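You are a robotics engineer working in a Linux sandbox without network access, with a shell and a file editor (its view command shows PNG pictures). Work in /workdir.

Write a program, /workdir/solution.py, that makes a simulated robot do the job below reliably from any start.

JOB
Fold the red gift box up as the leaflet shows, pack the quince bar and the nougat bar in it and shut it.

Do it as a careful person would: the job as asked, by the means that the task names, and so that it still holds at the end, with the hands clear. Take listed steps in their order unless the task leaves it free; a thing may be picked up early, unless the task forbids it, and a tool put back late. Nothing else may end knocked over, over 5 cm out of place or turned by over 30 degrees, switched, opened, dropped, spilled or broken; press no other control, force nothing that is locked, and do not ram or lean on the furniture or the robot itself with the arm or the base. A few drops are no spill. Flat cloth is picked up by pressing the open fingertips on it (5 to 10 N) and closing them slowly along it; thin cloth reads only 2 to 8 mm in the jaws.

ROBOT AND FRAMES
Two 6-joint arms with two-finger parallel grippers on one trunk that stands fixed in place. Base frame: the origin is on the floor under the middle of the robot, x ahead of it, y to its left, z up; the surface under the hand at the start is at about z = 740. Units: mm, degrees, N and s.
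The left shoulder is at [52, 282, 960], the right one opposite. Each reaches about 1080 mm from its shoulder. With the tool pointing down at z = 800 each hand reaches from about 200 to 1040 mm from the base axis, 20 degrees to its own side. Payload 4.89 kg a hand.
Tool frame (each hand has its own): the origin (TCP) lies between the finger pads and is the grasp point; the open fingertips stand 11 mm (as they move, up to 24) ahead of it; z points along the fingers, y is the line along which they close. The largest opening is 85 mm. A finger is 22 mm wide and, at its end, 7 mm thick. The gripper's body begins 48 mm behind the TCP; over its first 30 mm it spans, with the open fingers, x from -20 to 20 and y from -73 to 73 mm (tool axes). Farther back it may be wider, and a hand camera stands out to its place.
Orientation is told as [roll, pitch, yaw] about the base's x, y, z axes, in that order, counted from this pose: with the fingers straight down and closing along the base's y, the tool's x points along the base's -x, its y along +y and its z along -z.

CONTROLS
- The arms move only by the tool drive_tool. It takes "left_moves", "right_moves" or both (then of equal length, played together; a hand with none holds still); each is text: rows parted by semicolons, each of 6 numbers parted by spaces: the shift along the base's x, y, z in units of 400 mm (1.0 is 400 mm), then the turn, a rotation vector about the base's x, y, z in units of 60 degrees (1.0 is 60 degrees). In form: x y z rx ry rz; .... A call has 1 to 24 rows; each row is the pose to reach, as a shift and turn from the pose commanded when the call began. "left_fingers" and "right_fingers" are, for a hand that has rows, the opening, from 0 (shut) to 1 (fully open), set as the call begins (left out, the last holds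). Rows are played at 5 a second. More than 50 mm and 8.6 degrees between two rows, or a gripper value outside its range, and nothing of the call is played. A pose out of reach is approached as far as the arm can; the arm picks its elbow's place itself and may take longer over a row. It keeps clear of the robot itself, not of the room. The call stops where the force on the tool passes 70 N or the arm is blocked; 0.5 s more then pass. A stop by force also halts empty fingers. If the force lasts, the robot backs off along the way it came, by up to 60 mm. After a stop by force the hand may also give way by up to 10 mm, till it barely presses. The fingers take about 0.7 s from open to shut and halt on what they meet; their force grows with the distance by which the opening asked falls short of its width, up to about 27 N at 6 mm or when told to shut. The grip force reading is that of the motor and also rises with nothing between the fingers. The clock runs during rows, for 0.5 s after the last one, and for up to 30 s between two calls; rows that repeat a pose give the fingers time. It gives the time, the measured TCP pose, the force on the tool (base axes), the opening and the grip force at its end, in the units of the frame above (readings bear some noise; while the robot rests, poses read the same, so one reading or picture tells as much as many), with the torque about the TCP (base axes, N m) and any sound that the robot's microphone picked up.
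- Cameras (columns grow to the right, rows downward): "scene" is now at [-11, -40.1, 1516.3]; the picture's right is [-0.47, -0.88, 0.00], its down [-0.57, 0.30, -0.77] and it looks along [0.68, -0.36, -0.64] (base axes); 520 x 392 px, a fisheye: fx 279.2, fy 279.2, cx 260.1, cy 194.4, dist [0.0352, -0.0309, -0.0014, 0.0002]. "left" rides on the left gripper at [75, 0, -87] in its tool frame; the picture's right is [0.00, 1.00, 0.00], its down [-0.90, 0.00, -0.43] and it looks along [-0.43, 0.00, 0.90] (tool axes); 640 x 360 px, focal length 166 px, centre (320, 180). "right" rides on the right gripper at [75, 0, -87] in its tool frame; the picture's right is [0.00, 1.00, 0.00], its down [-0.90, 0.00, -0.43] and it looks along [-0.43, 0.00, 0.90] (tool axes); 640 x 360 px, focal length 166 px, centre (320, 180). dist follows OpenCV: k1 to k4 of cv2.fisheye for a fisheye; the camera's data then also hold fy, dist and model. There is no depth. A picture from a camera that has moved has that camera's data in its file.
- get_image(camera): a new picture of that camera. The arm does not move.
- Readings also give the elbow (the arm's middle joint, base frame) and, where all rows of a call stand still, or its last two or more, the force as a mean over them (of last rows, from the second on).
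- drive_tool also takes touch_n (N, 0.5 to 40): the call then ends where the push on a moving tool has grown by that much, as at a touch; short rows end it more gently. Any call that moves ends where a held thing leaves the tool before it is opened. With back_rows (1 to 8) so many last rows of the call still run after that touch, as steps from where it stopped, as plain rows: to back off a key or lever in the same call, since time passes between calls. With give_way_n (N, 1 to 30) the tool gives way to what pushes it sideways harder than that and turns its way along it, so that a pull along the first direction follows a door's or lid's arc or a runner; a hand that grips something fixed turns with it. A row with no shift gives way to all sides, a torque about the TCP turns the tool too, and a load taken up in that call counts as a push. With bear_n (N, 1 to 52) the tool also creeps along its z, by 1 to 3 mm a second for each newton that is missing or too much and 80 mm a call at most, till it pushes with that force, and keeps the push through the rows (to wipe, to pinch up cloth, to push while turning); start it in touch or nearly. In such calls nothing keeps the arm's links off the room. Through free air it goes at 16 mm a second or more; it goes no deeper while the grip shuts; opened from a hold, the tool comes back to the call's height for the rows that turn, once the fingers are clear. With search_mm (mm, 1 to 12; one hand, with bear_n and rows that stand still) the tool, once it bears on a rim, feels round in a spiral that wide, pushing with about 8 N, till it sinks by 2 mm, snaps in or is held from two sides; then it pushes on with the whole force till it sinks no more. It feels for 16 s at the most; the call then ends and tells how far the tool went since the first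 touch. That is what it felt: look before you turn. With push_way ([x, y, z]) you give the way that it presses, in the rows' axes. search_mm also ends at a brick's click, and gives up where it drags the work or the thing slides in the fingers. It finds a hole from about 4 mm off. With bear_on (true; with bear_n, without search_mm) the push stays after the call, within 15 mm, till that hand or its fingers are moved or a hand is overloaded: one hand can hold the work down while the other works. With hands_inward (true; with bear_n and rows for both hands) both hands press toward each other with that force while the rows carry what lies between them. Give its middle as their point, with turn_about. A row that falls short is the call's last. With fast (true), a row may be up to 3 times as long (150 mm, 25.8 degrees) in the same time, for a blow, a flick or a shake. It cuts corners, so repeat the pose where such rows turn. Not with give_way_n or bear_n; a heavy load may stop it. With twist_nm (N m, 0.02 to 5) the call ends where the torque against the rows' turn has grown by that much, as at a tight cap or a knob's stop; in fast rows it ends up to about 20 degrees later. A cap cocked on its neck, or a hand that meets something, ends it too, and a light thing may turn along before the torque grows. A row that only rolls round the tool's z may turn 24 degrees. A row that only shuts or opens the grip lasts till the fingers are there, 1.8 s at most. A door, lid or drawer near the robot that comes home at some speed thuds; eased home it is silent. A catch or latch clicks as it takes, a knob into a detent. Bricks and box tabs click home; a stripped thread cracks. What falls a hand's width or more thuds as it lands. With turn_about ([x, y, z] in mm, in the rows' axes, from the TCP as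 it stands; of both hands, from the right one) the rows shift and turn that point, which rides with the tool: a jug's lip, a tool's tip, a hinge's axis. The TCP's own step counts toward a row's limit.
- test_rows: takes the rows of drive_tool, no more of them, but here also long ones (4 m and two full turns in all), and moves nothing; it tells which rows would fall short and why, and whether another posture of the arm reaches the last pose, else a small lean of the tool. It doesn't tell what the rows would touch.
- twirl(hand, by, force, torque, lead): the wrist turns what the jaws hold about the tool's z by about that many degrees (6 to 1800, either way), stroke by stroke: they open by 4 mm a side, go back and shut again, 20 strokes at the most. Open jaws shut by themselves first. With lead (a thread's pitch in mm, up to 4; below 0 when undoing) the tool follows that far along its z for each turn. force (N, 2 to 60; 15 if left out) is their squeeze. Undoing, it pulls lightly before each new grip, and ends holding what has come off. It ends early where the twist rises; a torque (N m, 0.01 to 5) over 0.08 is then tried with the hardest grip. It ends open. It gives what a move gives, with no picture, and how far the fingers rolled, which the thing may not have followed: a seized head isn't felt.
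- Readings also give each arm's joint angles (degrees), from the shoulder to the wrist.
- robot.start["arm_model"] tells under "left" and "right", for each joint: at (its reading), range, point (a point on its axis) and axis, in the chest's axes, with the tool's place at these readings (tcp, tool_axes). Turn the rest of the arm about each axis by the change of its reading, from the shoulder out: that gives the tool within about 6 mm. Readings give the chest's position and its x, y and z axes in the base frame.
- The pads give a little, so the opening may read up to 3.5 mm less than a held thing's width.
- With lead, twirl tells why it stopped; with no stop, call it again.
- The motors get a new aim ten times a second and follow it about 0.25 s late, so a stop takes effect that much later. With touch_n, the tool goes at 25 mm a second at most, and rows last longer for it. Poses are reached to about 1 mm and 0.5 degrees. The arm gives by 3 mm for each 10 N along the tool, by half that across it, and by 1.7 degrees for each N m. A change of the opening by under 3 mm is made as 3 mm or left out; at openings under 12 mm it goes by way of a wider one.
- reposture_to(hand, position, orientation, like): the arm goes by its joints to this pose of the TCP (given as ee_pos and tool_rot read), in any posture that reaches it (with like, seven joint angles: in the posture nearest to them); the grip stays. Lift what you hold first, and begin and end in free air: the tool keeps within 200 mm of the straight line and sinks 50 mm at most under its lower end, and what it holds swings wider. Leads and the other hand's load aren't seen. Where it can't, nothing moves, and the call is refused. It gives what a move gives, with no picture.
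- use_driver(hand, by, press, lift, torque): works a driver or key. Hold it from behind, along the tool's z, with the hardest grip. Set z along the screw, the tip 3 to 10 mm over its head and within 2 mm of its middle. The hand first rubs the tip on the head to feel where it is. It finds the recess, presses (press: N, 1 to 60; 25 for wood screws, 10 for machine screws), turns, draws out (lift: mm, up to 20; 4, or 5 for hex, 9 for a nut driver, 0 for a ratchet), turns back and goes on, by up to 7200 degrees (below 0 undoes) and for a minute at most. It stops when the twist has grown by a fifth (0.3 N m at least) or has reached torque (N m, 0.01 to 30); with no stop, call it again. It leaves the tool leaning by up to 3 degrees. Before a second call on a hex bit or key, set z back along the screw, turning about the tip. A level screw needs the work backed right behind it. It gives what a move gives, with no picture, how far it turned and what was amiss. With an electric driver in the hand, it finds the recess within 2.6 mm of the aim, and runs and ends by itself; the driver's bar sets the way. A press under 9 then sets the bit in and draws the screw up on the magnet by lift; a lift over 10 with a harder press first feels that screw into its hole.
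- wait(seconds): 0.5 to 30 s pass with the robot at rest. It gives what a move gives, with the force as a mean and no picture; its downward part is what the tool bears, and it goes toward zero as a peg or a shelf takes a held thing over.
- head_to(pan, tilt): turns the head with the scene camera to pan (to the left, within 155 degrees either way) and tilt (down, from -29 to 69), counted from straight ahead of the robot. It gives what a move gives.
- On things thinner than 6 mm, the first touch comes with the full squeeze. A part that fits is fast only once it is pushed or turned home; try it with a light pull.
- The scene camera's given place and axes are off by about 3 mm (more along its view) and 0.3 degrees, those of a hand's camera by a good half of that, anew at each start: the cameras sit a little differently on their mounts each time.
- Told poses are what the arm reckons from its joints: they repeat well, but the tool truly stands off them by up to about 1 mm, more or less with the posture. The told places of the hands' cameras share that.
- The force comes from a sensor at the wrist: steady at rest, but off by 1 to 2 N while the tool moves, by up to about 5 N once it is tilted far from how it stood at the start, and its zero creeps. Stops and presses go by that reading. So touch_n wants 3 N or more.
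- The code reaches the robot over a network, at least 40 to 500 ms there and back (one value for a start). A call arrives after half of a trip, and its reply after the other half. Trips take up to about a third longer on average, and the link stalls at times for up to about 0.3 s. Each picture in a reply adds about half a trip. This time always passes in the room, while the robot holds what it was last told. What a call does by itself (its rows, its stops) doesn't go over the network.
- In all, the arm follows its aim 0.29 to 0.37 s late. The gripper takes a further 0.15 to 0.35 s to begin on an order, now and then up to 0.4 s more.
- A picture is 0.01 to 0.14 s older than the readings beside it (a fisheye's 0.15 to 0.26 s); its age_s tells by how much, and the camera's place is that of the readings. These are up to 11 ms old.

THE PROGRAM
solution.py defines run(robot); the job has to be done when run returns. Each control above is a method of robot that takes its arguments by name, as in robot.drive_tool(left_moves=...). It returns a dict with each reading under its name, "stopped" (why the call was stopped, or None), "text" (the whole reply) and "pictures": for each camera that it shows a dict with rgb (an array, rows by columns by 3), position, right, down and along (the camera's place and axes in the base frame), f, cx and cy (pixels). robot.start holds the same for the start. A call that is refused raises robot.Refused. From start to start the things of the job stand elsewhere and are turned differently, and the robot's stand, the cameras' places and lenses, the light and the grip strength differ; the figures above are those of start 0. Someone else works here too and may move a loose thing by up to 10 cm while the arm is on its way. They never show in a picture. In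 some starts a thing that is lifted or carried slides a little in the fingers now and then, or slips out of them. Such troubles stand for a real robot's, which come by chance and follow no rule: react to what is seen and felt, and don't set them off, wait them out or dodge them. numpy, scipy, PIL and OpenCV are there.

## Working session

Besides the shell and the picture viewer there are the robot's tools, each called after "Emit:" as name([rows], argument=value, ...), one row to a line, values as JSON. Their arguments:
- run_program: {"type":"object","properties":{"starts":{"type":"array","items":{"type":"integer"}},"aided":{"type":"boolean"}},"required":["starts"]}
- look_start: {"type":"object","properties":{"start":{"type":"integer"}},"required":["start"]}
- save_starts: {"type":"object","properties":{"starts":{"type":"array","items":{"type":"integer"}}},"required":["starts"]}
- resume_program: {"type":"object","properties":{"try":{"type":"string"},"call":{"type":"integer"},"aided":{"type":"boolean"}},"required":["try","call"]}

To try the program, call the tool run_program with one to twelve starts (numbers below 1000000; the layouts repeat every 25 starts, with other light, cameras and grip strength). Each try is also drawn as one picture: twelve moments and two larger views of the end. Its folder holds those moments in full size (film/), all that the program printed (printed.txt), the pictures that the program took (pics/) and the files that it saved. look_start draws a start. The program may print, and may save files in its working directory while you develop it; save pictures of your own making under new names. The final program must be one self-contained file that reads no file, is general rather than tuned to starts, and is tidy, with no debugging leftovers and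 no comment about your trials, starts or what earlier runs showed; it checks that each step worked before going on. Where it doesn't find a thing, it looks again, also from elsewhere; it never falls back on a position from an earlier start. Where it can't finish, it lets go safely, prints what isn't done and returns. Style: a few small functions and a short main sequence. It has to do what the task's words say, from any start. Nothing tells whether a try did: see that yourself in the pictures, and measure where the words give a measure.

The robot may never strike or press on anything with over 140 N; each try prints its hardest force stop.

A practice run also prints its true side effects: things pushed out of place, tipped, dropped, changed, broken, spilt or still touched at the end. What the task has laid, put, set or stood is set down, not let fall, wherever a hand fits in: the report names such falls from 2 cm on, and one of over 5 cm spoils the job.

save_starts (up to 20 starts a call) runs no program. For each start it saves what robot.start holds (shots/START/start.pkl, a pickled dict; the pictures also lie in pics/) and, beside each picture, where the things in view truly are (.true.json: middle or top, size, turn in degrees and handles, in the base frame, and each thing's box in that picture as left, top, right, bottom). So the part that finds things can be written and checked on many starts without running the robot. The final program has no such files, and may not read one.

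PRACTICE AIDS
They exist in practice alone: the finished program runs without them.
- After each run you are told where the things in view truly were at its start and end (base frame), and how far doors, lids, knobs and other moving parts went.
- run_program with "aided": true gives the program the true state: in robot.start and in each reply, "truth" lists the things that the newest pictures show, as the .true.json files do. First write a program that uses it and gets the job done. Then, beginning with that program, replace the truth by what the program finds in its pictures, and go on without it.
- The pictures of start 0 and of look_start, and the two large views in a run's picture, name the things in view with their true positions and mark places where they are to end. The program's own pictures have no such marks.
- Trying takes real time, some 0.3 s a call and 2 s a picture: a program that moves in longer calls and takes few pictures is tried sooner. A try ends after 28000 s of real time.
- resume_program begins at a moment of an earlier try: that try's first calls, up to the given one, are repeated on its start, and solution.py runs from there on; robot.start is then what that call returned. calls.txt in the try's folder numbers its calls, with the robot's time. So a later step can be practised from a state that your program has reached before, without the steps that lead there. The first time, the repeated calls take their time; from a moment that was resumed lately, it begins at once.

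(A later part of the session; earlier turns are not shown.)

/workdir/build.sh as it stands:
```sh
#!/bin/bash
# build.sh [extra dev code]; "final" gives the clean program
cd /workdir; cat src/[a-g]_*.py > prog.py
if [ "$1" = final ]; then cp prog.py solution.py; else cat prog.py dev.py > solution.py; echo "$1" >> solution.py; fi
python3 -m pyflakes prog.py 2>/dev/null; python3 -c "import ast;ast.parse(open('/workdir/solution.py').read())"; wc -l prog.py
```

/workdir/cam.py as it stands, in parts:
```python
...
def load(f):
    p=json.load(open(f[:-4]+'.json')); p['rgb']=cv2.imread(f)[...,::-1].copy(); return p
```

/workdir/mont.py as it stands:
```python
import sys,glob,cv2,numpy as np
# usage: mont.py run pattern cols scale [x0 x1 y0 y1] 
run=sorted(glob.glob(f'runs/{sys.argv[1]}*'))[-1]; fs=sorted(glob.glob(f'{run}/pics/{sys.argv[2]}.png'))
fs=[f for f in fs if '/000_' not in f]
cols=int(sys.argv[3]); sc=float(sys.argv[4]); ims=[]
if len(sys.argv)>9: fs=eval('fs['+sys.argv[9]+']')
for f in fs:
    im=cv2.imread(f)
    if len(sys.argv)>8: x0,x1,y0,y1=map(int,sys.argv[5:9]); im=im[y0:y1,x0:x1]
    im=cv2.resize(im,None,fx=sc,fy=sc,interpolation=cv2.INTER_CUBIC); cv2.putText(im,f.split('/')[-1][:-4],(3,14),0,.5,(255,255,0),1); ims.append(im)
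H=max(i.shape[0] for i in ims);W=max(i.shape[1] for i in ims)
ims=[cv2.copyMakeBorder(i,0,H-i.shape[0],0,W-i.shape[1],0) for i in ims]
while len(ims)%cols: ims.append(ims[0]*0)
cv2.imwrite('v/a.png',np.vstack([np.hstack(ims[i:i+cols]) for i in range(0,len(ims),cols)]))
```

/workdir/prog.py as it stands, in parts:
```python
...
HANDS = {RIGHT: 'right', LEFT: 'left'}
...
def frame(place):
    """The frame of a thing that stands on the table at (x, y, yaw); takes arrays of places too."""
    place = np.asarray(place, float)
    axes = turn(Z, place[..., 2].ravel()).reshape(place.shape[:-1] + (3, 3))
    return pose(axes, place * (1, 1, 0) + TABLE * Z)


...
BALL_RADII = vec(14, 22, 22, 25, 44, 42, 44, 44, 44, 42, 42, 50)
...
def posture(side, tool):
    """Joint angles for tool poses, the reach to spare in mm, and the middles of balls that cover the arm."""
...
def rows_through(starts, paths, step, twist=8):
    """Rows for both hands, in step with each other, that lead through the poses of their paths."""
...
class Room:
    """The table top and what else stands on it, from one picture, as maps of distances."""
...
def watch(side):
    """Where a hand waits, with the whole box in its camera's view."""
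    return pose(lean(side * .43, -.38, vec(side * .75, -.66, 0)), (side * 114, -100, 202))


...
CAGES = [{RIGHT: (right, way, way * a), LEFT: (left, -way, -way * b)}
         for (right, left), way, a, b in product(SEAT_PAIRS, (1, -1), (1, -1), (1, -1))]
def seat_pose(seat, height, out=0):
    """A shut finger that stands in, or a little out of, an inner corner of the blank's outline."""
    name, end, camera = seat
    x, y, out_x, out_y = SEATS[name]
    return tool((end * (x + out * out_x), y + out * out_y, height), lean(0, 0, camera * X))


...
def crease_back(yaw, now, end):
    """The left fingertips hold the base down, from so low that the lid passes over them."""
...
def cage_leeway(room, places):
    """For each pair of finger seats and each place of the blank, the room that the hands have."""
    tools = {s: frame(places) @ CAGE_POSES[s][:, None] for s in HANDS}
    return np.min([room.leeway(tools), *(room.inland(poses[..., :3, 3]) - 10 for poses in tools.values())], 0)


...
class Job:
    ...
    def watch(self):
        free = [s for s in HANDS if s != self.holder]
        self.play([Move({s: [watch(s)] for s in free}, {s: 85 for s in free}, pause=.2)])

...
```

View /workdir/v/a.png

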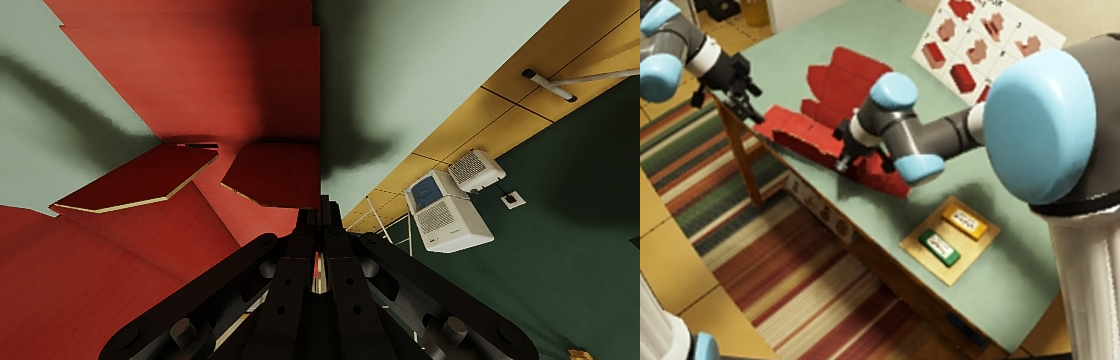

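```bash
cd /workdir && grep -h "meet the other" runs/031*/log.txt | cut -c1-260 | sort | uniq -c | sort -rn | head -5; grep plan_stroke runs/031_start26/log.txt | head -3; cat > q8.py <<'EOF'
from prog import *
np.set_printoptions(precision=0,suppress=True,linewidth=200)
def ap(R,L):
    b=[posture(s,p)[2] for s,p in((1,R),(-1,L))]
    d=np.linalg.norm(b[0][:,None]-b[1][None],axis=-1)-BALL_RADII-BALL_RADII[:,None]
    i=np.unravel_index(d.argmin(),d.shape); return round(d.min()),i
B=frame((735,305,-135)); m=list(crease_back(-135,54,152))[0]
rows=rows_through({s:B@watch(s) for s in HANDS},{s:[B@p for p in q] for s,q in m.paths.items()},45)
for k,(r,l) in enumerate(zip(rows[1],rows[-1])): print(k+1,*ap(r,l),end=' | ')
print(); print(posture(1,rows[1][7])[2][6:],posture(-1,rows[-1][7])[2][6:],posture(-1,rows[-1][7])[0],sep='\n')
EOF
python3 q8.py; cat tp1.py | head -30
```

```text
      1    >> 64.0 right hand out of reach, approached as far as the arm can: row 2 (row 2: the arm would meet the other arm; short by 5.0 mm and 0.0 degrees)
      1    >> 43.7 left hand out of reach, approached as far as the arm can: row 8 (row 8: the arm would meet the other arm; short by 8.0 mm and 4.0 degrees)
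      1    >> 41.4 right hand out of reach, approached as far as the arm can: row 3 (row 3: the arm would meet the other arm; short by 14.0 mm and 0.0 degrees)
      1    >> 183.8 left hand out of reach, approached as far as the arm can: row 8 (row 8: the arm would meet the other arm; short by 8.0 mm and 2.0 degrees)
      1    >> 171.8 left hand out of reach, approached as far as the arm can: row 8 (row 8: the arm would meet the other arm; short by 8.0 mm and 2.0 degrees)
   plan_stroke [666.  19. -64.] front wing
   plan_stroke [ 668.  226. -135.] wing wing
   plan_stroke [ 665.  223. -135.] wing wing
1 148 (np.int64(1), np.int64(2)) | 2 128 (np.int64(1), np.int64(2)) | 3 111 (np.int64(1), np.int64(2)) | 4 93 (np.int64(0), np.int64(2)) | 5 71 (np.int64(0), np.int64(2)) | 6 55 (np.int64(0), np.int64(2)) | 7 47 (np.int64(0), np.int64(2)) | 8 45 (np.int64(0), np.int64(4)) | 9 65 (np.int64(0), np.int64(4)) | 10 90 (np.int64(0), np.int64(4)) | 
[[ 463.  288. 1152.]
 [ 405.  215. 1116.]
 [ 509.  131. 1116.]
 [ 449.   58. 1143.]
 [ 390.  -15. 1170.]
 [ 271. -161. 1224.]]
[[ 530.  460.  926.]
 [ 462.  433.  858.]
 [ 413.  558.  858.]
 [ 398.  552.  955.]
 [ 383.  547. 1052.]
 [ 353.  535. 1245.]]
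[-21.  48. 123. 213.  33. -42.]
import sys,time,pickle
exec(''.join(open('src/'+f).read() for f in('a_base.py','b_arms.py','c_vision.py','d_room.py','e_moves.py','f_plan.py')))
np.set_printoptions(precision=0,suppress=True,linewidth=200)
from tr import things
def true_place(T):
    b=T['red gift box']; return vec(*b['centre'][:2],b['yaw'])
def room_of(i):
    P=pickle.load(open(f'shots/{i}/start.pkl','rb'))['pictures']; T=things(i); b=true_place(T); e,q=find_edge([P['scene']],b)
    pic=dict(P['scene']); R=Room(pic,b,e,[vec(*T[bar.name]['centre'][:2],T[bar.name]['yaw']) for bar in BARS])
    # drop the left gripper's shadow: keep only the largest tall patch
    m=R.maps['tall']<0; cells=R.CORNER+R.CELL*grid(*map(np.arange,R.SHAPE)).reshape(*R.SHAPE,2)
    inl=(cells-e[:2])@frame(e)[:2,1]; m&=inl>400
    l,n=ndimage.label(m); m=l==1+np.argmax([(l==k+1).sum() for k in range(n)]); R.maps['tall']=R.distances(m)
    return R,b
def why(room,moves,place,first=0):
    stops=[{s:watch(s) for s in HANDS}]; idx=[-1]
    for k,move in enumerate(moves):
        for i in range(max(map(len,move.paths.values()),default=0)):
            stops.append({**stops[-1],**{s:path[min(i,len(path)-1)] for s,path in move.paths.items()}}); idx.append(k)
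    stops,idx=stops[first:],idx[first:]; out=[]; B={}; low,high=JOINT_RANGES.T
    for s in HANDS:
        q,sp,B[s]=posture(s,frame(place)@np.array([t[s] for t in stops])); tr=(q-low)%360
        for n,a in(('reach',sp[:,None]),('joint',3*((high-low)/2-abs(wrap(q-(high+low)/2)))),('gap',room.gap(B[s])-BALL_RADII),('table',(np.maximum(B[s][...,2]-TABLE,-room.inland(B[s]))-BALL_RADII)[:,4:])):
            i,j=np.unravel_index(a.argmin(),a.shape); out.append((round(a.min()),HANDS[s][0]+n+str(j),idx[i]))
    a=np.linalg.norm(B[1][:,:,None]-B[-1][:,None],axis=-1)-BALL_RADII-BALL_RADII[:,None]; i,j,k=np.unravel_index(a.argmin(),a.shape); out.append((round(a.min()),'pair%d-%d'%(j,k),idx[i]))
    return sorted(out)[:3]
if __name__=='__main__':
  for i in range(25):
    R,b=room_of(i); t0=time.time(); st=plan_station(R,b); SM=[*raise_back(R.edge[2],pose(np.eye(3),-INSET*Y)),*crease_back(R.edge[2],50,152),*crease_front(0,140),*take_wall(LEFT)]
    out=[i,b,'st',st,why(R,SM,st)[0]]; p=b; t0=time.time()
```

```bash
cd /workdir && cat > q8.py <<'EOF'
from prog import *
import pickle
np.set_printoptions(precision=0,suppress=True,linewidth=200)
def ap(R,L):
    b=[posture(s,p)[2] for s,p in((1,R),(-1,L))]
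    d=np.linalg.norm(b[0][:,None]-b[1][None],axis=-1)-BALL_RADII-BALL_RADII[:,None]
    i=np.unravel_index(d.argmin(),d.shape); return round(d.min()),int(i[0]),int(i[1])
d=pickle.load(open('runs/031_start26/state_0.pkl','rb')); R=Room.__new__(Room); R.__dict__.update(d['room'])
L=pickle.load(open('runs/031_start26/looks.pkl','rb'))
a=L[2][2]; print([(round(l[0]),l[2]) for l in L[:7]])
for pl in (731,123,-25),(698,71,-44),(666,19,-64):
  for c,lw in zip(CAGES,cage_leeway(R,np.array([pl],float))[:,0]):
    if (c[1][0],c[-1][0])==('front','wing') and lw>0: print(pl,c,round(lw),ap(*[frame(pl)@seat_pose(c[s],0) for s in(1,-1)]))
EOF
python3 q8.py; python3 mont.py 031_start26 '0[0-4]*scene' 3 0.9 0 520 60 392 '1:4'
```

```text
[(18, array([738., 125., -25.])), (28, array([733., 123., -25.])), (51, array([666.,  19., -64.])), (57, array([683.,  28., -62.])), (66, array([692.,  26., -61.])), (80, array([689.,  35., -61.])), (85, array([709.,  45., -61.]))]
(731, 123, -25) {1: ('front', -1, -1), -1: ('wing', 1, 1)} 39 (148, 6, 7)
(731, 123, -25) {1: ('front', -1, -1), -1: ('wing', 1, -1)} 40 (148, 6, 7)
(731, 123, -25) {1: ('front', -1, 1), -1: ('wing', 1, 1)} 39 (148, 6, 7)
(731, 123, -25) {1: ('front', -1, 1), -1: ('wing', 1, -1)} 40 (148, 6, 7)
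(698, 71, -44) {1: ('front', 1, 1), -1: ('wing', -1, -1)} 43 (243, 4, 4)
(698, 71, -44) {1: ('front', 1, 1), -1: ('wing', -1, 1)} 43 (200, 2, 3)
(698, 71, -44) {1: ('front', 1, -1), -1: ('wing', -1, -1)} 43 (200, 3, 2)
(698, 71, -44) {1: ('front', 1, -1), -1: ('wing', -1, 1)} 43 (173, 3, 3)
(698, 71, -44) {1: ('front', -1, -1), -1: ('wing', 1, 1)} 19 (90, 6, 10)
(698, 71, -44) {1: ('front', -1, -1), -1: ('wing', 1, -1)} 19 (90, 6, 10)
(698, 71, -44) {1: ('front', -1, 1), -1: ('wing', 1, 1)} 19 (90, 6, 10)
(698, 71, -44) {1: ('front', -1, 1), -1: ('wing', 1, -1)} 19 (90, 6, 10)
(666, 19, -64) {1: ('front', 1, 1), -1: ('wing', -1, -1)} 34 (243, 4, 4)
(666, 19, -64) {1: ('front', 1, 1), -1: ('wing', -1, 1)} 34 (200, 2, 3)
(666, 19, -64) {1: ('front', 1, -1), -1: ('wing', -1, -1)} 34 (200, 3, 2)
(666, 19, -64) {1: ('front', 1, -1), -1: ('wing', -1, 1)} 34 (173, 3, 3)
(666, 19, -64) {1: ('front', -1, -1), -1: ('wing', 1, 1)} 12 (22, 6, 10)
(666, 19, -64) {1: ('front', -1, -1), -1: ('wing', 1, -1)} 12 (22, 6, 10)
(666, 19, -64) {1: ('front', -1, 1), -1: ('wing', 1, 1)} 12 (22, 6, 10)
(666, 19, -64) {1: ('front', -1, 1), -1: ('wing', 1, -1)} 12 (22, 6, 10)Traceback (most recent call last):
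  File "/workdir/mont.py", line 11, in <module>
    H=max(i.shape[0] for i in ims);W=max(i.shape[1] for i in ims)
ValueError: max() iterable argument is empty
```

View /workdir/v/a.png

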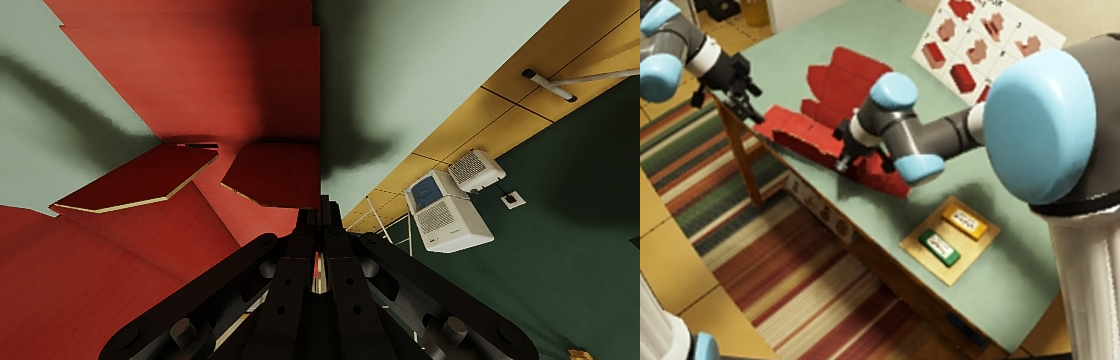

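```bash
cd /workdir && cat > q8.py <<'EOF'
from prog import *
np.set_printoptions(precision=0,suppress=True,linewidth=200)
def D(R,L):
    b=[posture(s,p)[2] for s,p in((1,R),(-1,L))]
    return np.linalg.norm(b[0][:,None]-b[1][None],axis=-1)-BALL_RADII-BALL_RADII[:,None]
for pl in (735,305,-135),(674,168,-137),(666,220,-135):
  B=frame(pl); m=list(crease_back(-135,54,152))[0]
  rows=rows_through({s:B@watch(s) for s in HANDS},{s:[B@p for p in q] for s,q in m.paths.items()},45)
  d=D(rows[1][7],rows[-1][7]); print(pl,len(rows[1]),d[:6,:6].min().round(),d[6:].min().round(),d[:,6:].min().round(),[posture(-1,rows[-1][k])[0] for k in(0,4,7,9)])
EOF
python3 q8.py; grep -n "13[0-9]\.\|14[0-9]\." runs/031_start29/calls.txt | head -12 | tr '\n' ' '; ./build.sh "
def run(robot):
    job=resumed(robot,'031_start29',1); job.place=vec(735,305,-135); a=job.arms
    log(a.reading['left_joint angles'],a.reading['right_joint angles'])
    try: job.play(list(crease_back(-135,54,152))[:1])
    except Trouble as t: log(t)
    log(a.reading['text']); a.pictures('scene')
"
```

```text
(735, 305, -135) 10 45.0 192.0 75.0 [array([ -24.,   31.,   85.,  103.,   58., -116.]), array([-25.,  31., 113., 151.,  37., -87.]), array([-21.,  48., 123., 213.,  33., -42.]), array([-21.,  57., 120., 220.,  33., -42.])]
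(674, 168, -137) 10 45.0 204.0 75.0 [array([ -14.,   23.,   99.,  115.,   56., -107.]), array([-13.,  29., 123., 171.,  40., -71.]), array([ -6.,  49., 127., 231.,  43., -28.]), array([ -6.,  60., 124., 237.,  43., -28.])]
(666, 220, -135) 10 45.0 204.0 75.0 [array([ -19.,   22.,  101.,  113.,   57., -111.]), array([-19.,  26., 126., 167.,  38., -77.]), array([-13.,  49., 132., 231.,  39., -33.]), array([-13.,  59., 128., 238.,  39., -33.])]
58:58 131.6 s drive_tool 59:59 131.7 s get_image 60:60 131.9 s get_image 61:61 132.1 s get_image 62:62 136.1 s drive_tool 63:63 138.5 s drive_tool 64:64 140.9 s drive_tool 65:65 143.6 s drive_tool 66:66 143.7 s get_image 67:67 143.8 s get_image 68:68 144.1 s get_image 69:69 148.1 s drive_tool 1218 prog.py
```

Emit:
resume_program(try="runs/031_start29", call=61)

```text
start 29: the program ran to its end; ended at 135 s after 2 calls; force stops 0; side effects: none; picture: runs/036_start29/film.png
truly, at the start (base frame, mm): red gift box middle [801.0, 239.0, 741.0], turned -172.0 degrees; quince bar middle [627.0, -59.0, 757.0], turned 77.0 degrees; red gift box inside top [801.0, 235.0, 742.0], turned -172.0 degrees; nougat bar middle [546.0, -36.0, 756.0], turned 70.0 degrees; sweets board middle [587.0, -48.0, 744.0], turned 74.0 degrees; red gift box right lid wing middle [719.0, 54.0, 741.0], turned to 0.0 degrees (shut 90.0, open 0.0); red gift box tuck flap middle [834.0, -12.0, 741.0], turned to -0.0 degrees (shut 90.0, open 0.0); red gift box right back ear middle [700.0, 140.0, 741.0], turned to 0.0 degrees (shut 90.0, open 0.0); red gift box lid middle [823.0, 69.0, 741.0], turned to -0.0 degrees (shut 90.0, open 0.0); red gift box right inner wall middle [617.0, 214.0, 741.0], turned to 0.0 degrees (shut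 90.0, open 0.0); red gift box right front ear middle [677.0, 307.0, 741.0], turned to -0.0 degrees (shut 90.0, open 0.0); red gift box right wall top middle [649.0, 218.0, 741.0], turned to 0.0 degrees (shut 90.0, open 0.0); red gift box back wall middle [812.0, 153.0, 741.0], turned to -0.0 degrees (shut 90.0, open 0.0); red gift box right outer wall middle [681.0, 223.0, 741.0], turned to -0.0 degrees (shut 90.0, open 0.0); red gift box left lid wing middle [928.0, 82.0, 741.0], turned to 0.0 degrees (shut 90.0, open 0.0); gift box leaflet middle [1035.0, -153.0, 873.0], turned -148.0 degrees
truly, at the end (base frame, mm): red gift box middle [735.0, 303.0, 741.0], turned -134.0 degrees; quince bar middle [627.0, -59.0, 757.0], turned 77.0 degrees; red gift box inside top [738.0, 300.0, 742.0], turned -134.0 degrees; nougat bar middle [546.0, -36.0, 756.0], turned 70.0 degrees; red gift box front wall middle [674.0, 363.0, 740.0], turned to -1.6 degrees (shut 90.0, open 0.0); red gift box back wall middle [788.0, 252.0, 765.0], turned to 54.2 degrees (shut 90.0, open 0.0); red gift box right front ear middle [596.0, 281.0, 740.0], turned to 0.0 degrees (shut 90.0, open 0.0); red gift box right outer wall middle [651.0, 217.0, 741.0], turned to 0.5 degrees (shut 90.0, open 0.0); red gift box right back ear middle [708.0, 172.0, 764.0], turned to 0.0 degrees (shut 90.0, open 0.0); red gift box right wall top middle [628.0, 194.0, 742.0], turned to -0.0 degrees (shut 90.0, open 0.0); red gift box lid middle [823.0, 217.0, 834.0], turned to 0.2 degrees (shut 90.0, open 0.0); red gift box left front ear middle [754.0, 443.0, 740.0], turned to 0.0 degrees (shut 90.0, open 0.0); red gift box right lid wing middle [750.0, 141.0, 835.0], turned to 0.0 degrees (shut 90.0,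 open 0.0); red gift box left outer wall middle [820.0, 390.0, 741.0], turned to 0.3 degrees (shut 90.0, open 0.0); red gift box right inner wall middle [606.0, 171.0, 742.0], turned to -0.0 degrees (shut 90.0, open 0.0); red gift box left back ear middle [866.0, 333.0, 764.0], turned to 0.0 degrees (shut 90.0, open 0.0)
truly, parts that move: red gift box right lid wing turns from 90 (shut) to 0 (open) degrees: 0 at the start, 0 to 0 on the way, 0 at the end; red gift box tuck flap turns from 90 (shut) to 0 (open) degrees: -0 at the start, -0 to -0 on the way, -0 at the end; red gift box right back ear turns from 90 (shut) to 0 (open) degrees: 0 at the start, 0 to 0 on the way, 0 at the end; red gift box lid turns from 90 (shut) to 0 (open) degrees: -0 at the start, -0.1 to 0.5 on the way, 0.2 at the end; red gift box right inner wall turns from 90 (shut) to 0 (open) degrees: 0 at the start, 0 to 0 on the way, -0 at the end; red gift box right front ear turns from 90 (shut) to 0 (open) degrees: -0 at the start, -0 to -0 on the way, 0 at the end; red gift box right wall top turns from 90 (shut) to 0 (open) degrees: 0 at the start, 0 to 0 on the way, -0 at the end; red gift box back wall turns from 90 (shut) to 0 (open) degrees: -0 at the start, -1.3 to 105.2 on the way, 54.2 at the end
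```

```bash
cd /workdir && cut -c1-330 runs/036_start29/log.txt | grep -v "chest\|head\|moment"
```

```text
[-23.7, 33.0, 0.0, 77.8, 96.2, 63.6, -120.5] [50.7, 51.3, 0.0, 55.1, 127.8, 111.2, 42.3]
   >> 134.6 left hand out of reach, approached as far as the arm can: row 8 (row 8: the arm would meet the other arm; short by 6.0 mm and 2.0 degrees)
a pose was out of reach
time: 134.6
left_ee_pos: [689.0, 307.9, 833.7]
left_tool_rot: [1.3, -65.3, -47.4]
left_ft_force: [1.4, -0.3, 5.1]
left_gripper_width: 0.0
left_finger_force: 32.3
left_joint angles: [-21.8, 45.9, 0.0, 122.8, 208.1, 32.8, -46.3]
left_elbow: [346.1, 527.1, 1256.1]
left hand out of reach, approached as far as the arm can: row 8 (row 8: the arm would meet the other arm; short by 6.0 mm and 2.0 degrees)
right_ee_pos: [584.0, 292.8, 942.0]
right_tool_rot: [-0.2, -29.8, 4.3]
right_ft_force: [1.0, 0.7, -0.5]
right_gripper_width: 0.0
right_finger_force: 25.6
right_joint angles: [50.7, 51.3, 0.0, 55.1, 127.8, 111.2, 42.3]
right_elbow: [264.9, -159.0, 1226.0]
left joints allow a turn about the tool's z of: [120.0, -220.0]
right joints allow a turn about the tool's z of: [130.0, -210.0]
```

```bash
cd /workdir && wc -l src/*.py && cat src/a_base.py src/b_arms.py
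```

```text
  165 src/a_base.py
  123 src/b_arms.py
   96 src/c_vision.py
   74 src/d_room.py
  321 src/e_moves.py
   83 src/f_plan.py
  356 src/g_steps.py
 1218 total
"""Fold the flat gift box, pack the two bars in it and shut it.

Poses are 4x4 matrices. The box frame lies on the table under the middle of the box's base, with x along
the box and y towards the lid. Flaps that lie flat cannot be picked up, so the blank is first slid to the
table's edge, where the fingers get under it. Every crease is bent well past square because it springs back.
"""
from collections import namedtuple
from contextlib import suppress
from functools import partial
from itertools import product

import cv2
import numpy as np
from scipy import ndimage
from scipy.sparse.csgraph import dijkstra
from scipy.spatial.transform import Rotation

RIGHT, LEFT = 1, -1
HANDS = {RIGHT: 'right', LEFT: 'left'}
X, Y, Z = np.eye(3)
TABLE = 740.0
CARD = 1.8


class Trouble(Exception):
    """A step could not be done."""


def check(condition, trouble):
    if not condition:
        raise Trouble(trouble)


# ---------------------------------------------------------------- geometry

def vec(*values):
    return np.array(values, float)


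def sin(degrees):
    return np.sin(np.radians(degrees))


def cos(degrees):
    return np.cos(np.radians(degrees))


def unit(v):
    return v / np.linalg.norm(v, axis=-1, keepdims=True)


def wrap(degrees, period=360):
    return (degrees + period / 2) % period - period / 2


def turn(axis, degrees):
    return Rotation.from_rotvec(np.multiply.outer(np.radians(degrees), axis)).as_matrix()


def pose(axes, origin):
    matrix = np.zeros(np.shape(axes)[:-2] + (4, 4))
    matrix[..., :3, :3], matrix[..., :3, 3], matrix[..., 3, 3] = axes, origin, 1
    return matrix


def hinge(point, axis, degrees):
    axes = turn(axis, degrees)
    return pose(axes, point - axes @ point)


def frame(place):
    """The frame of a thing that stands on the table at (x, y, yaw); takes arrays of places too."""
    place = np.asarray(place, float)
    axes = turn(Z, place[..., 2].ravel()).reshape(place.shape[:-1] + (3, 3))
    return pose(axes, place * (1, 1, 0) + TABLE * Z)


def apply(matrix, points):
    return points @ matrix[..., :3, :3].swapaxes(-1, -2) + matrix[..., None, :3, 3]


def shifted(matrix, shift):
    return pose(np.eye(3), shift) @ matrix


def grid(*ranges):
    return np.stack(np.meshgrid(*ranges, indexing='ij'), -1).reshape(-1, len(ranges))


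def both_ways(span, step):
    count = int(span / step + .5)
    return step * np.arange(-count, count + 1)


# ---------------------------------------------------------------- the blank

def mirrored(corners, x=1, y=1):
    return np.array(corners, float) * (x, y)


def rectangle(x0, x1, y0, y1):
    return np.array([(x0, y0), (x1, y0), (x1, y1), (x0, y1)], float)


def blank_panels():
    """name: (parent, a point of the crease, its axis, corners in the flat blank)"""
    ear = [(88.3, 58.5), (139, 59.5), (140, 98.5), (116, 112.3), (88.3, 114)]
    wing = [(82.5, 119), (95, 121.5), (116, 139), (134.5, 165), (134.5, 202.5), (82.5, 220.5)]
    tuck = [(78.5, 225.5), (78.5, 257), (72, 273), (57, 279.5)]
    inner = [(155.5, -53.5), (215.5, -50.5), (215.5, 50.5), (155.5, 53.5)]
    panels = {'base': (None, None, None, rectangle(-90.5, 90.5, -56, 56)),
              'front': ('base', -56 * Y, -X, rectangle(-88.3, 88.3, -116, -56)),
              'back': ('base', 56 * Y, X, rectangle(-88.3, 88.3, 56, 116)),
              'lid': ('back', 116 * Y, X, rectangle(-82.5, 82.5, 116, 225.5)),
              'tuck': ('lid', 225.5 * Y, X, np.vstack([tuck, mirrored(tuck[::-1], -1)]))}
    for s in HANDS:
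        panels['front ear', s] = ('front', s * 88.3 * X, -s * Y, mirrored(ear, s, -1))
        panels['back ear', s] = ('back', s * 88.3 * X, -s * Y, mirrored(ear, s))
        panels['wing', s] = ('lid', s * 82.5 * X, -s * Y, mirrored(wing, s))
        panels['outer', s] = ('base', s * 90.5 * X, -s * Y, mirrored(rectangle(90.5, 153, -56, 56), s))
        panels['inner', s] = (('outer', s), s * 153 * X, -s * Y, mirrored(inner, s))
    return panels


PANELS = blank_panels()


def border(corners, height, spacing):
    """Points along a level polygon's edges, and their outward normals."""
    following = np.roll(corners, -1, axis=0)
    sense = np.sign(np.sum(corners[:, 0] * following[:, 1] - corners[:, 1] * following[:, 0]))
    points, normals = [], []
    for a, b in zip(corners, following):
        count = max(1, round(np.linalg.norm(b - a) / spacing))
        points += [(*(a + (b - a) * (i + .5) / count), height) for i in range(count)]
        normals += [sense * np.cross(unit(vec(*(b - a), 0)), Z)] * count
    return np.array(points), np.array(normals)


def folding(name, folds):
    """Takes a panel from the flat blank to where it stands with the creases at these angles."""
    parent, point, axis, _ = PANELS[name]
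    if parent is None:
        return np.eye(4)
    return folding(parent, folds) @ hinge(point + Z * CARD / 2, axis, folds.get(name, 0))


def moving_with(creases):
    """The panels that hang on these creases."""
    panels = list(creases)
    for name, (parent, *_) in PANELS.items():
        if parent in panels:
            panels.append(name)
    return panels


BORDERS = {name: border(panel[3], CARD / 2, 8) for name, panel in PANELS.items()}


def box_outline(folds, without=()):
    """Points along the panels' edges and their normals, with the creases at these angles."""
    matrices = {name: folding(name, folds) for name in PANELS if name not in without}
    return (np.vstack([apply(matrix, BORDERS[name][0]) for name, matrix in matrices.items()]),
            np.vstack([BORDERS[name][1] @ matrix[:3, :3].T for name, matrix in matrices.items()]))


# ---------------------------------------------------------------- the arms

SHOULDER = vec(60, -420, 960)
JOINT_RANGES = np.array([(-170, 170), (-95, 112), (2, 164), (-66, 273), (12, 168), (-175, 175)])
HAND_BALLS = np.array([(0, 0, 10), (0, 45, -60), (0, -45, -60), (75, 0, -100), (0, 0, -105), (0, 0, -175)])
BALL_RADII = vec(14, 22, 22, 25, 44, 42, 44, 44, 44, 42, 42, 50)

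# Poses to pass for each hand, finger openings, mm per row, and seconds to stay at the end.
Move = namedtuple('Move', 'paths grip step pause', defaults=({}, 45, 0))


def dot(a, b):
    return np.sum(a * b, -1)


def posture(side, tool):
    """Joint angles for tool poses, the reach to spare in mm, and the middles of balls that cover the arm."""
    flip = vec(1, side, 1)
    ahead, across = tool[..., :3, 2] * flip, tool[..., :3, 0] * flip
    wrist = tool[..., :3, 3] * flip - 242 * ahead - SHOULDER
    radius = np.maximum(np.hypot(wrist[..., 0], wrist[..., 1]), 134)
    q1 = np.arctan2(wrist[..., 1], wrist[..., 0]) - np.arcsin(134 / radius)
    out = np.cos(q1)[..., None] * X + np.sin(q1)[..., None] * Y
    normal = np.cross(Z, out)
    link = unit(np.cross(ahead, normal))
    bend = wrist - 100 * link
    end = bend - 134 * normal
    length = np.linalg.norm(end, axis=-1)
    q3 = np.arccos(np.clip((length ** 2 - 425 ** 2 - 392 ** 2) / (2 * 425 * 392), -1, 1))
    q2 = np.arctan2(dot(end, out), end[..., 2]) - np.arctan2(392 * np.sin(q3), 425 + 392 * np.cos(q3))
    q4 = q2 + q3 + np.pi / 2 - np.arctan2(dot(link, out), link[..., 2])
    q6 = np.arctan2(-dot(across, np.cross(ahead, link)), -dot(across, link))
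    elbow = 425 * (np.sin(q2)[..., None] * out + np.cos(q2)[..., None] * Z)
    balls = np.stack([wrist, bend, end, .75 * end + .25 * elbow, .5 * (end + elbow), elbow], -2)
    joints = np.degrees(np.stack([q1, q2, q3, q4, np.arccos(dot(ahead, normal)), q6], -1))
    return joints, 812 - length, np.concatenate([apply(tool, HAND_BALLS), (balls + SHOULDER) * flip], -2)


def between(side, start, end, shares):
    """Poses on the straight way; the hand rolls the way round that its last joint allows."""
    swing = Rotation.from_matrix(end[:3, :3] @ start[:3, :3].T).as_rotvec(degrees=True)

    def straight(t):
        return pose(turn(swing, t) @ start[:3, :3], start[:3, 3] + np.outer(t, end[:3, 3] - start[:3, 3]))

    roll = posture(side, straight(np.linspace(0, 1, 13)))[0][:, 5]
    unwind = side * (roll[-1] - np.unwrap(roll, period=360)[-1])
    return straight(shares) @ pose(turn(Z, unwind * shares), 0)


def rows_through(starts, paths, step, twist=8):
    """Rows for both hands, in step with each other, that lead through the poses of their paths."""
    count = max(map(len, paths.values()), default=1)
    stops = {s: [starts[s], *paths.get(s, [])] for s in HANDS}
    stops = {s: stops[s] + stops[s][-1:] * (count + 1 - len(stops[s])) for s in HANDS}
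    rows = {s: [] for s in HANDS}
    for i in range(count):
        needed = 1
        for s in HANDS:
            way = between(s, *stops[s][i:i + 2], np.linspace(0, 1, 9))
            swing = Rotation.from_matrix(way[1:, :3, :3] @ way[:-1, :3, :3].swapaxes(1, 2)).magnitude().max()
            needed = max(needed, np.linalg.norm(way[-1, :3, 3] - way[0, :3, 3]) / step, 8 * np.degrees(swing) / twist)
        for s in HANDS:
            rows[s] += list(between(s, *stops[s][i:i + 2], np.linspace(0, 1, int(needed + .999) + 1)[1:]))
    return rows


class Arms:
    """Drives both hands to absolute poses."""

    def __init__(self, robot):
        self.robot, self.reading, self.clicks = robot, robot.start, 0
        self.told = {s: self.measured(s) for s in HANDS}
        self.aim, self.let_go = dict(self.told), dict(self.told)

    def measured(self, side):
        axes = Rotation.from_euler('xyz', self.reading[HANDS[side] + '_tool_rot'], degrees=True).as_matrix()
        return pose(axes * (-1, 1, -1), self.reading[HANDS[side] + '_ee_pos'])

    def width(self, side):
        return self.reading[HANDS[side] + '_gripper_width']

    def pictures(self, *cameras):
        return [self.robot.get_image(camera=camera)['pictures'][camera] for camera in cameras]

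    def play(self, moves, base=np.eye(4)):
        for move in moves:
            self.go({s: [base @ p for p in path] for s, path in move.paths.items()}, *move[1:])

    def go(self, paths, grip={}, step=45, pause=0):
        rows = rows_through(self.aim, paths, step)
        rows = {s: rows[s] + rows[s][-1:] * round(pause * 5) for s in HANDS}
        for _ in range(len(rows[LEFT]) // 20 + 6):
            rows = rows_through(self.told, rows, 49, 8.5)
            done = self.send({s: rows[s][:20] for s in HANDS}, grip)
            rows, grip = {s: rows[s][done:] for s in HANDS}, {}
            if not rows[LEFT]:
                return
        raise Trouble('the hands kept stopping')

    def send(self, rows, grip):
        """Plays one call's rows and returns how many of them are done."""
        order = {HANDS[s] + '_fingers': width / 85 for s, width in grip.items()}
        for s, hand in HANDS.items():
            poses, told = np.array(rows[s]), self.told[s]
            turns = Rotation.from_matrix(poses[:, :3, :3] @ told[:3, :3].T).as_rotvec(degrees=True)
            table = np.hstack([(poses[:, :3, 3] - told[:3, 3]) / 400, turns / 60])
            order[hand + '_moves'] = ';'.join(' '.join(f'{v:.5f}' for v in row) for row in table)
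        self.reading = self.robot.drive_tool(**order)
        text, stopped = self.reading['text'], self.reading['stopped']
        self.clicks += text.count('click')
        self.aim = {s: rows[s][-1] for s in HANDS}
        self.told = {s: self.measured(s) if stopped or f'{hand} hand out of reach' in text else self.aim[s]
                     for s, hand in HANDS.items()}
        if stopped and 'left the tool' in text:
            self.let_go = self.told
            return int(text.split('in row ')[1].split()[0]) - 1
        if stopped or any(np.linalg.norm((self.told[s] - self.aim[s])[:3, 3]) > 20 for s in HANDS):
            self.aim = dict(self.told)
            raise Trouble(stopped or 'a pose was out of reach')
        return len(rows[LEFT])
```

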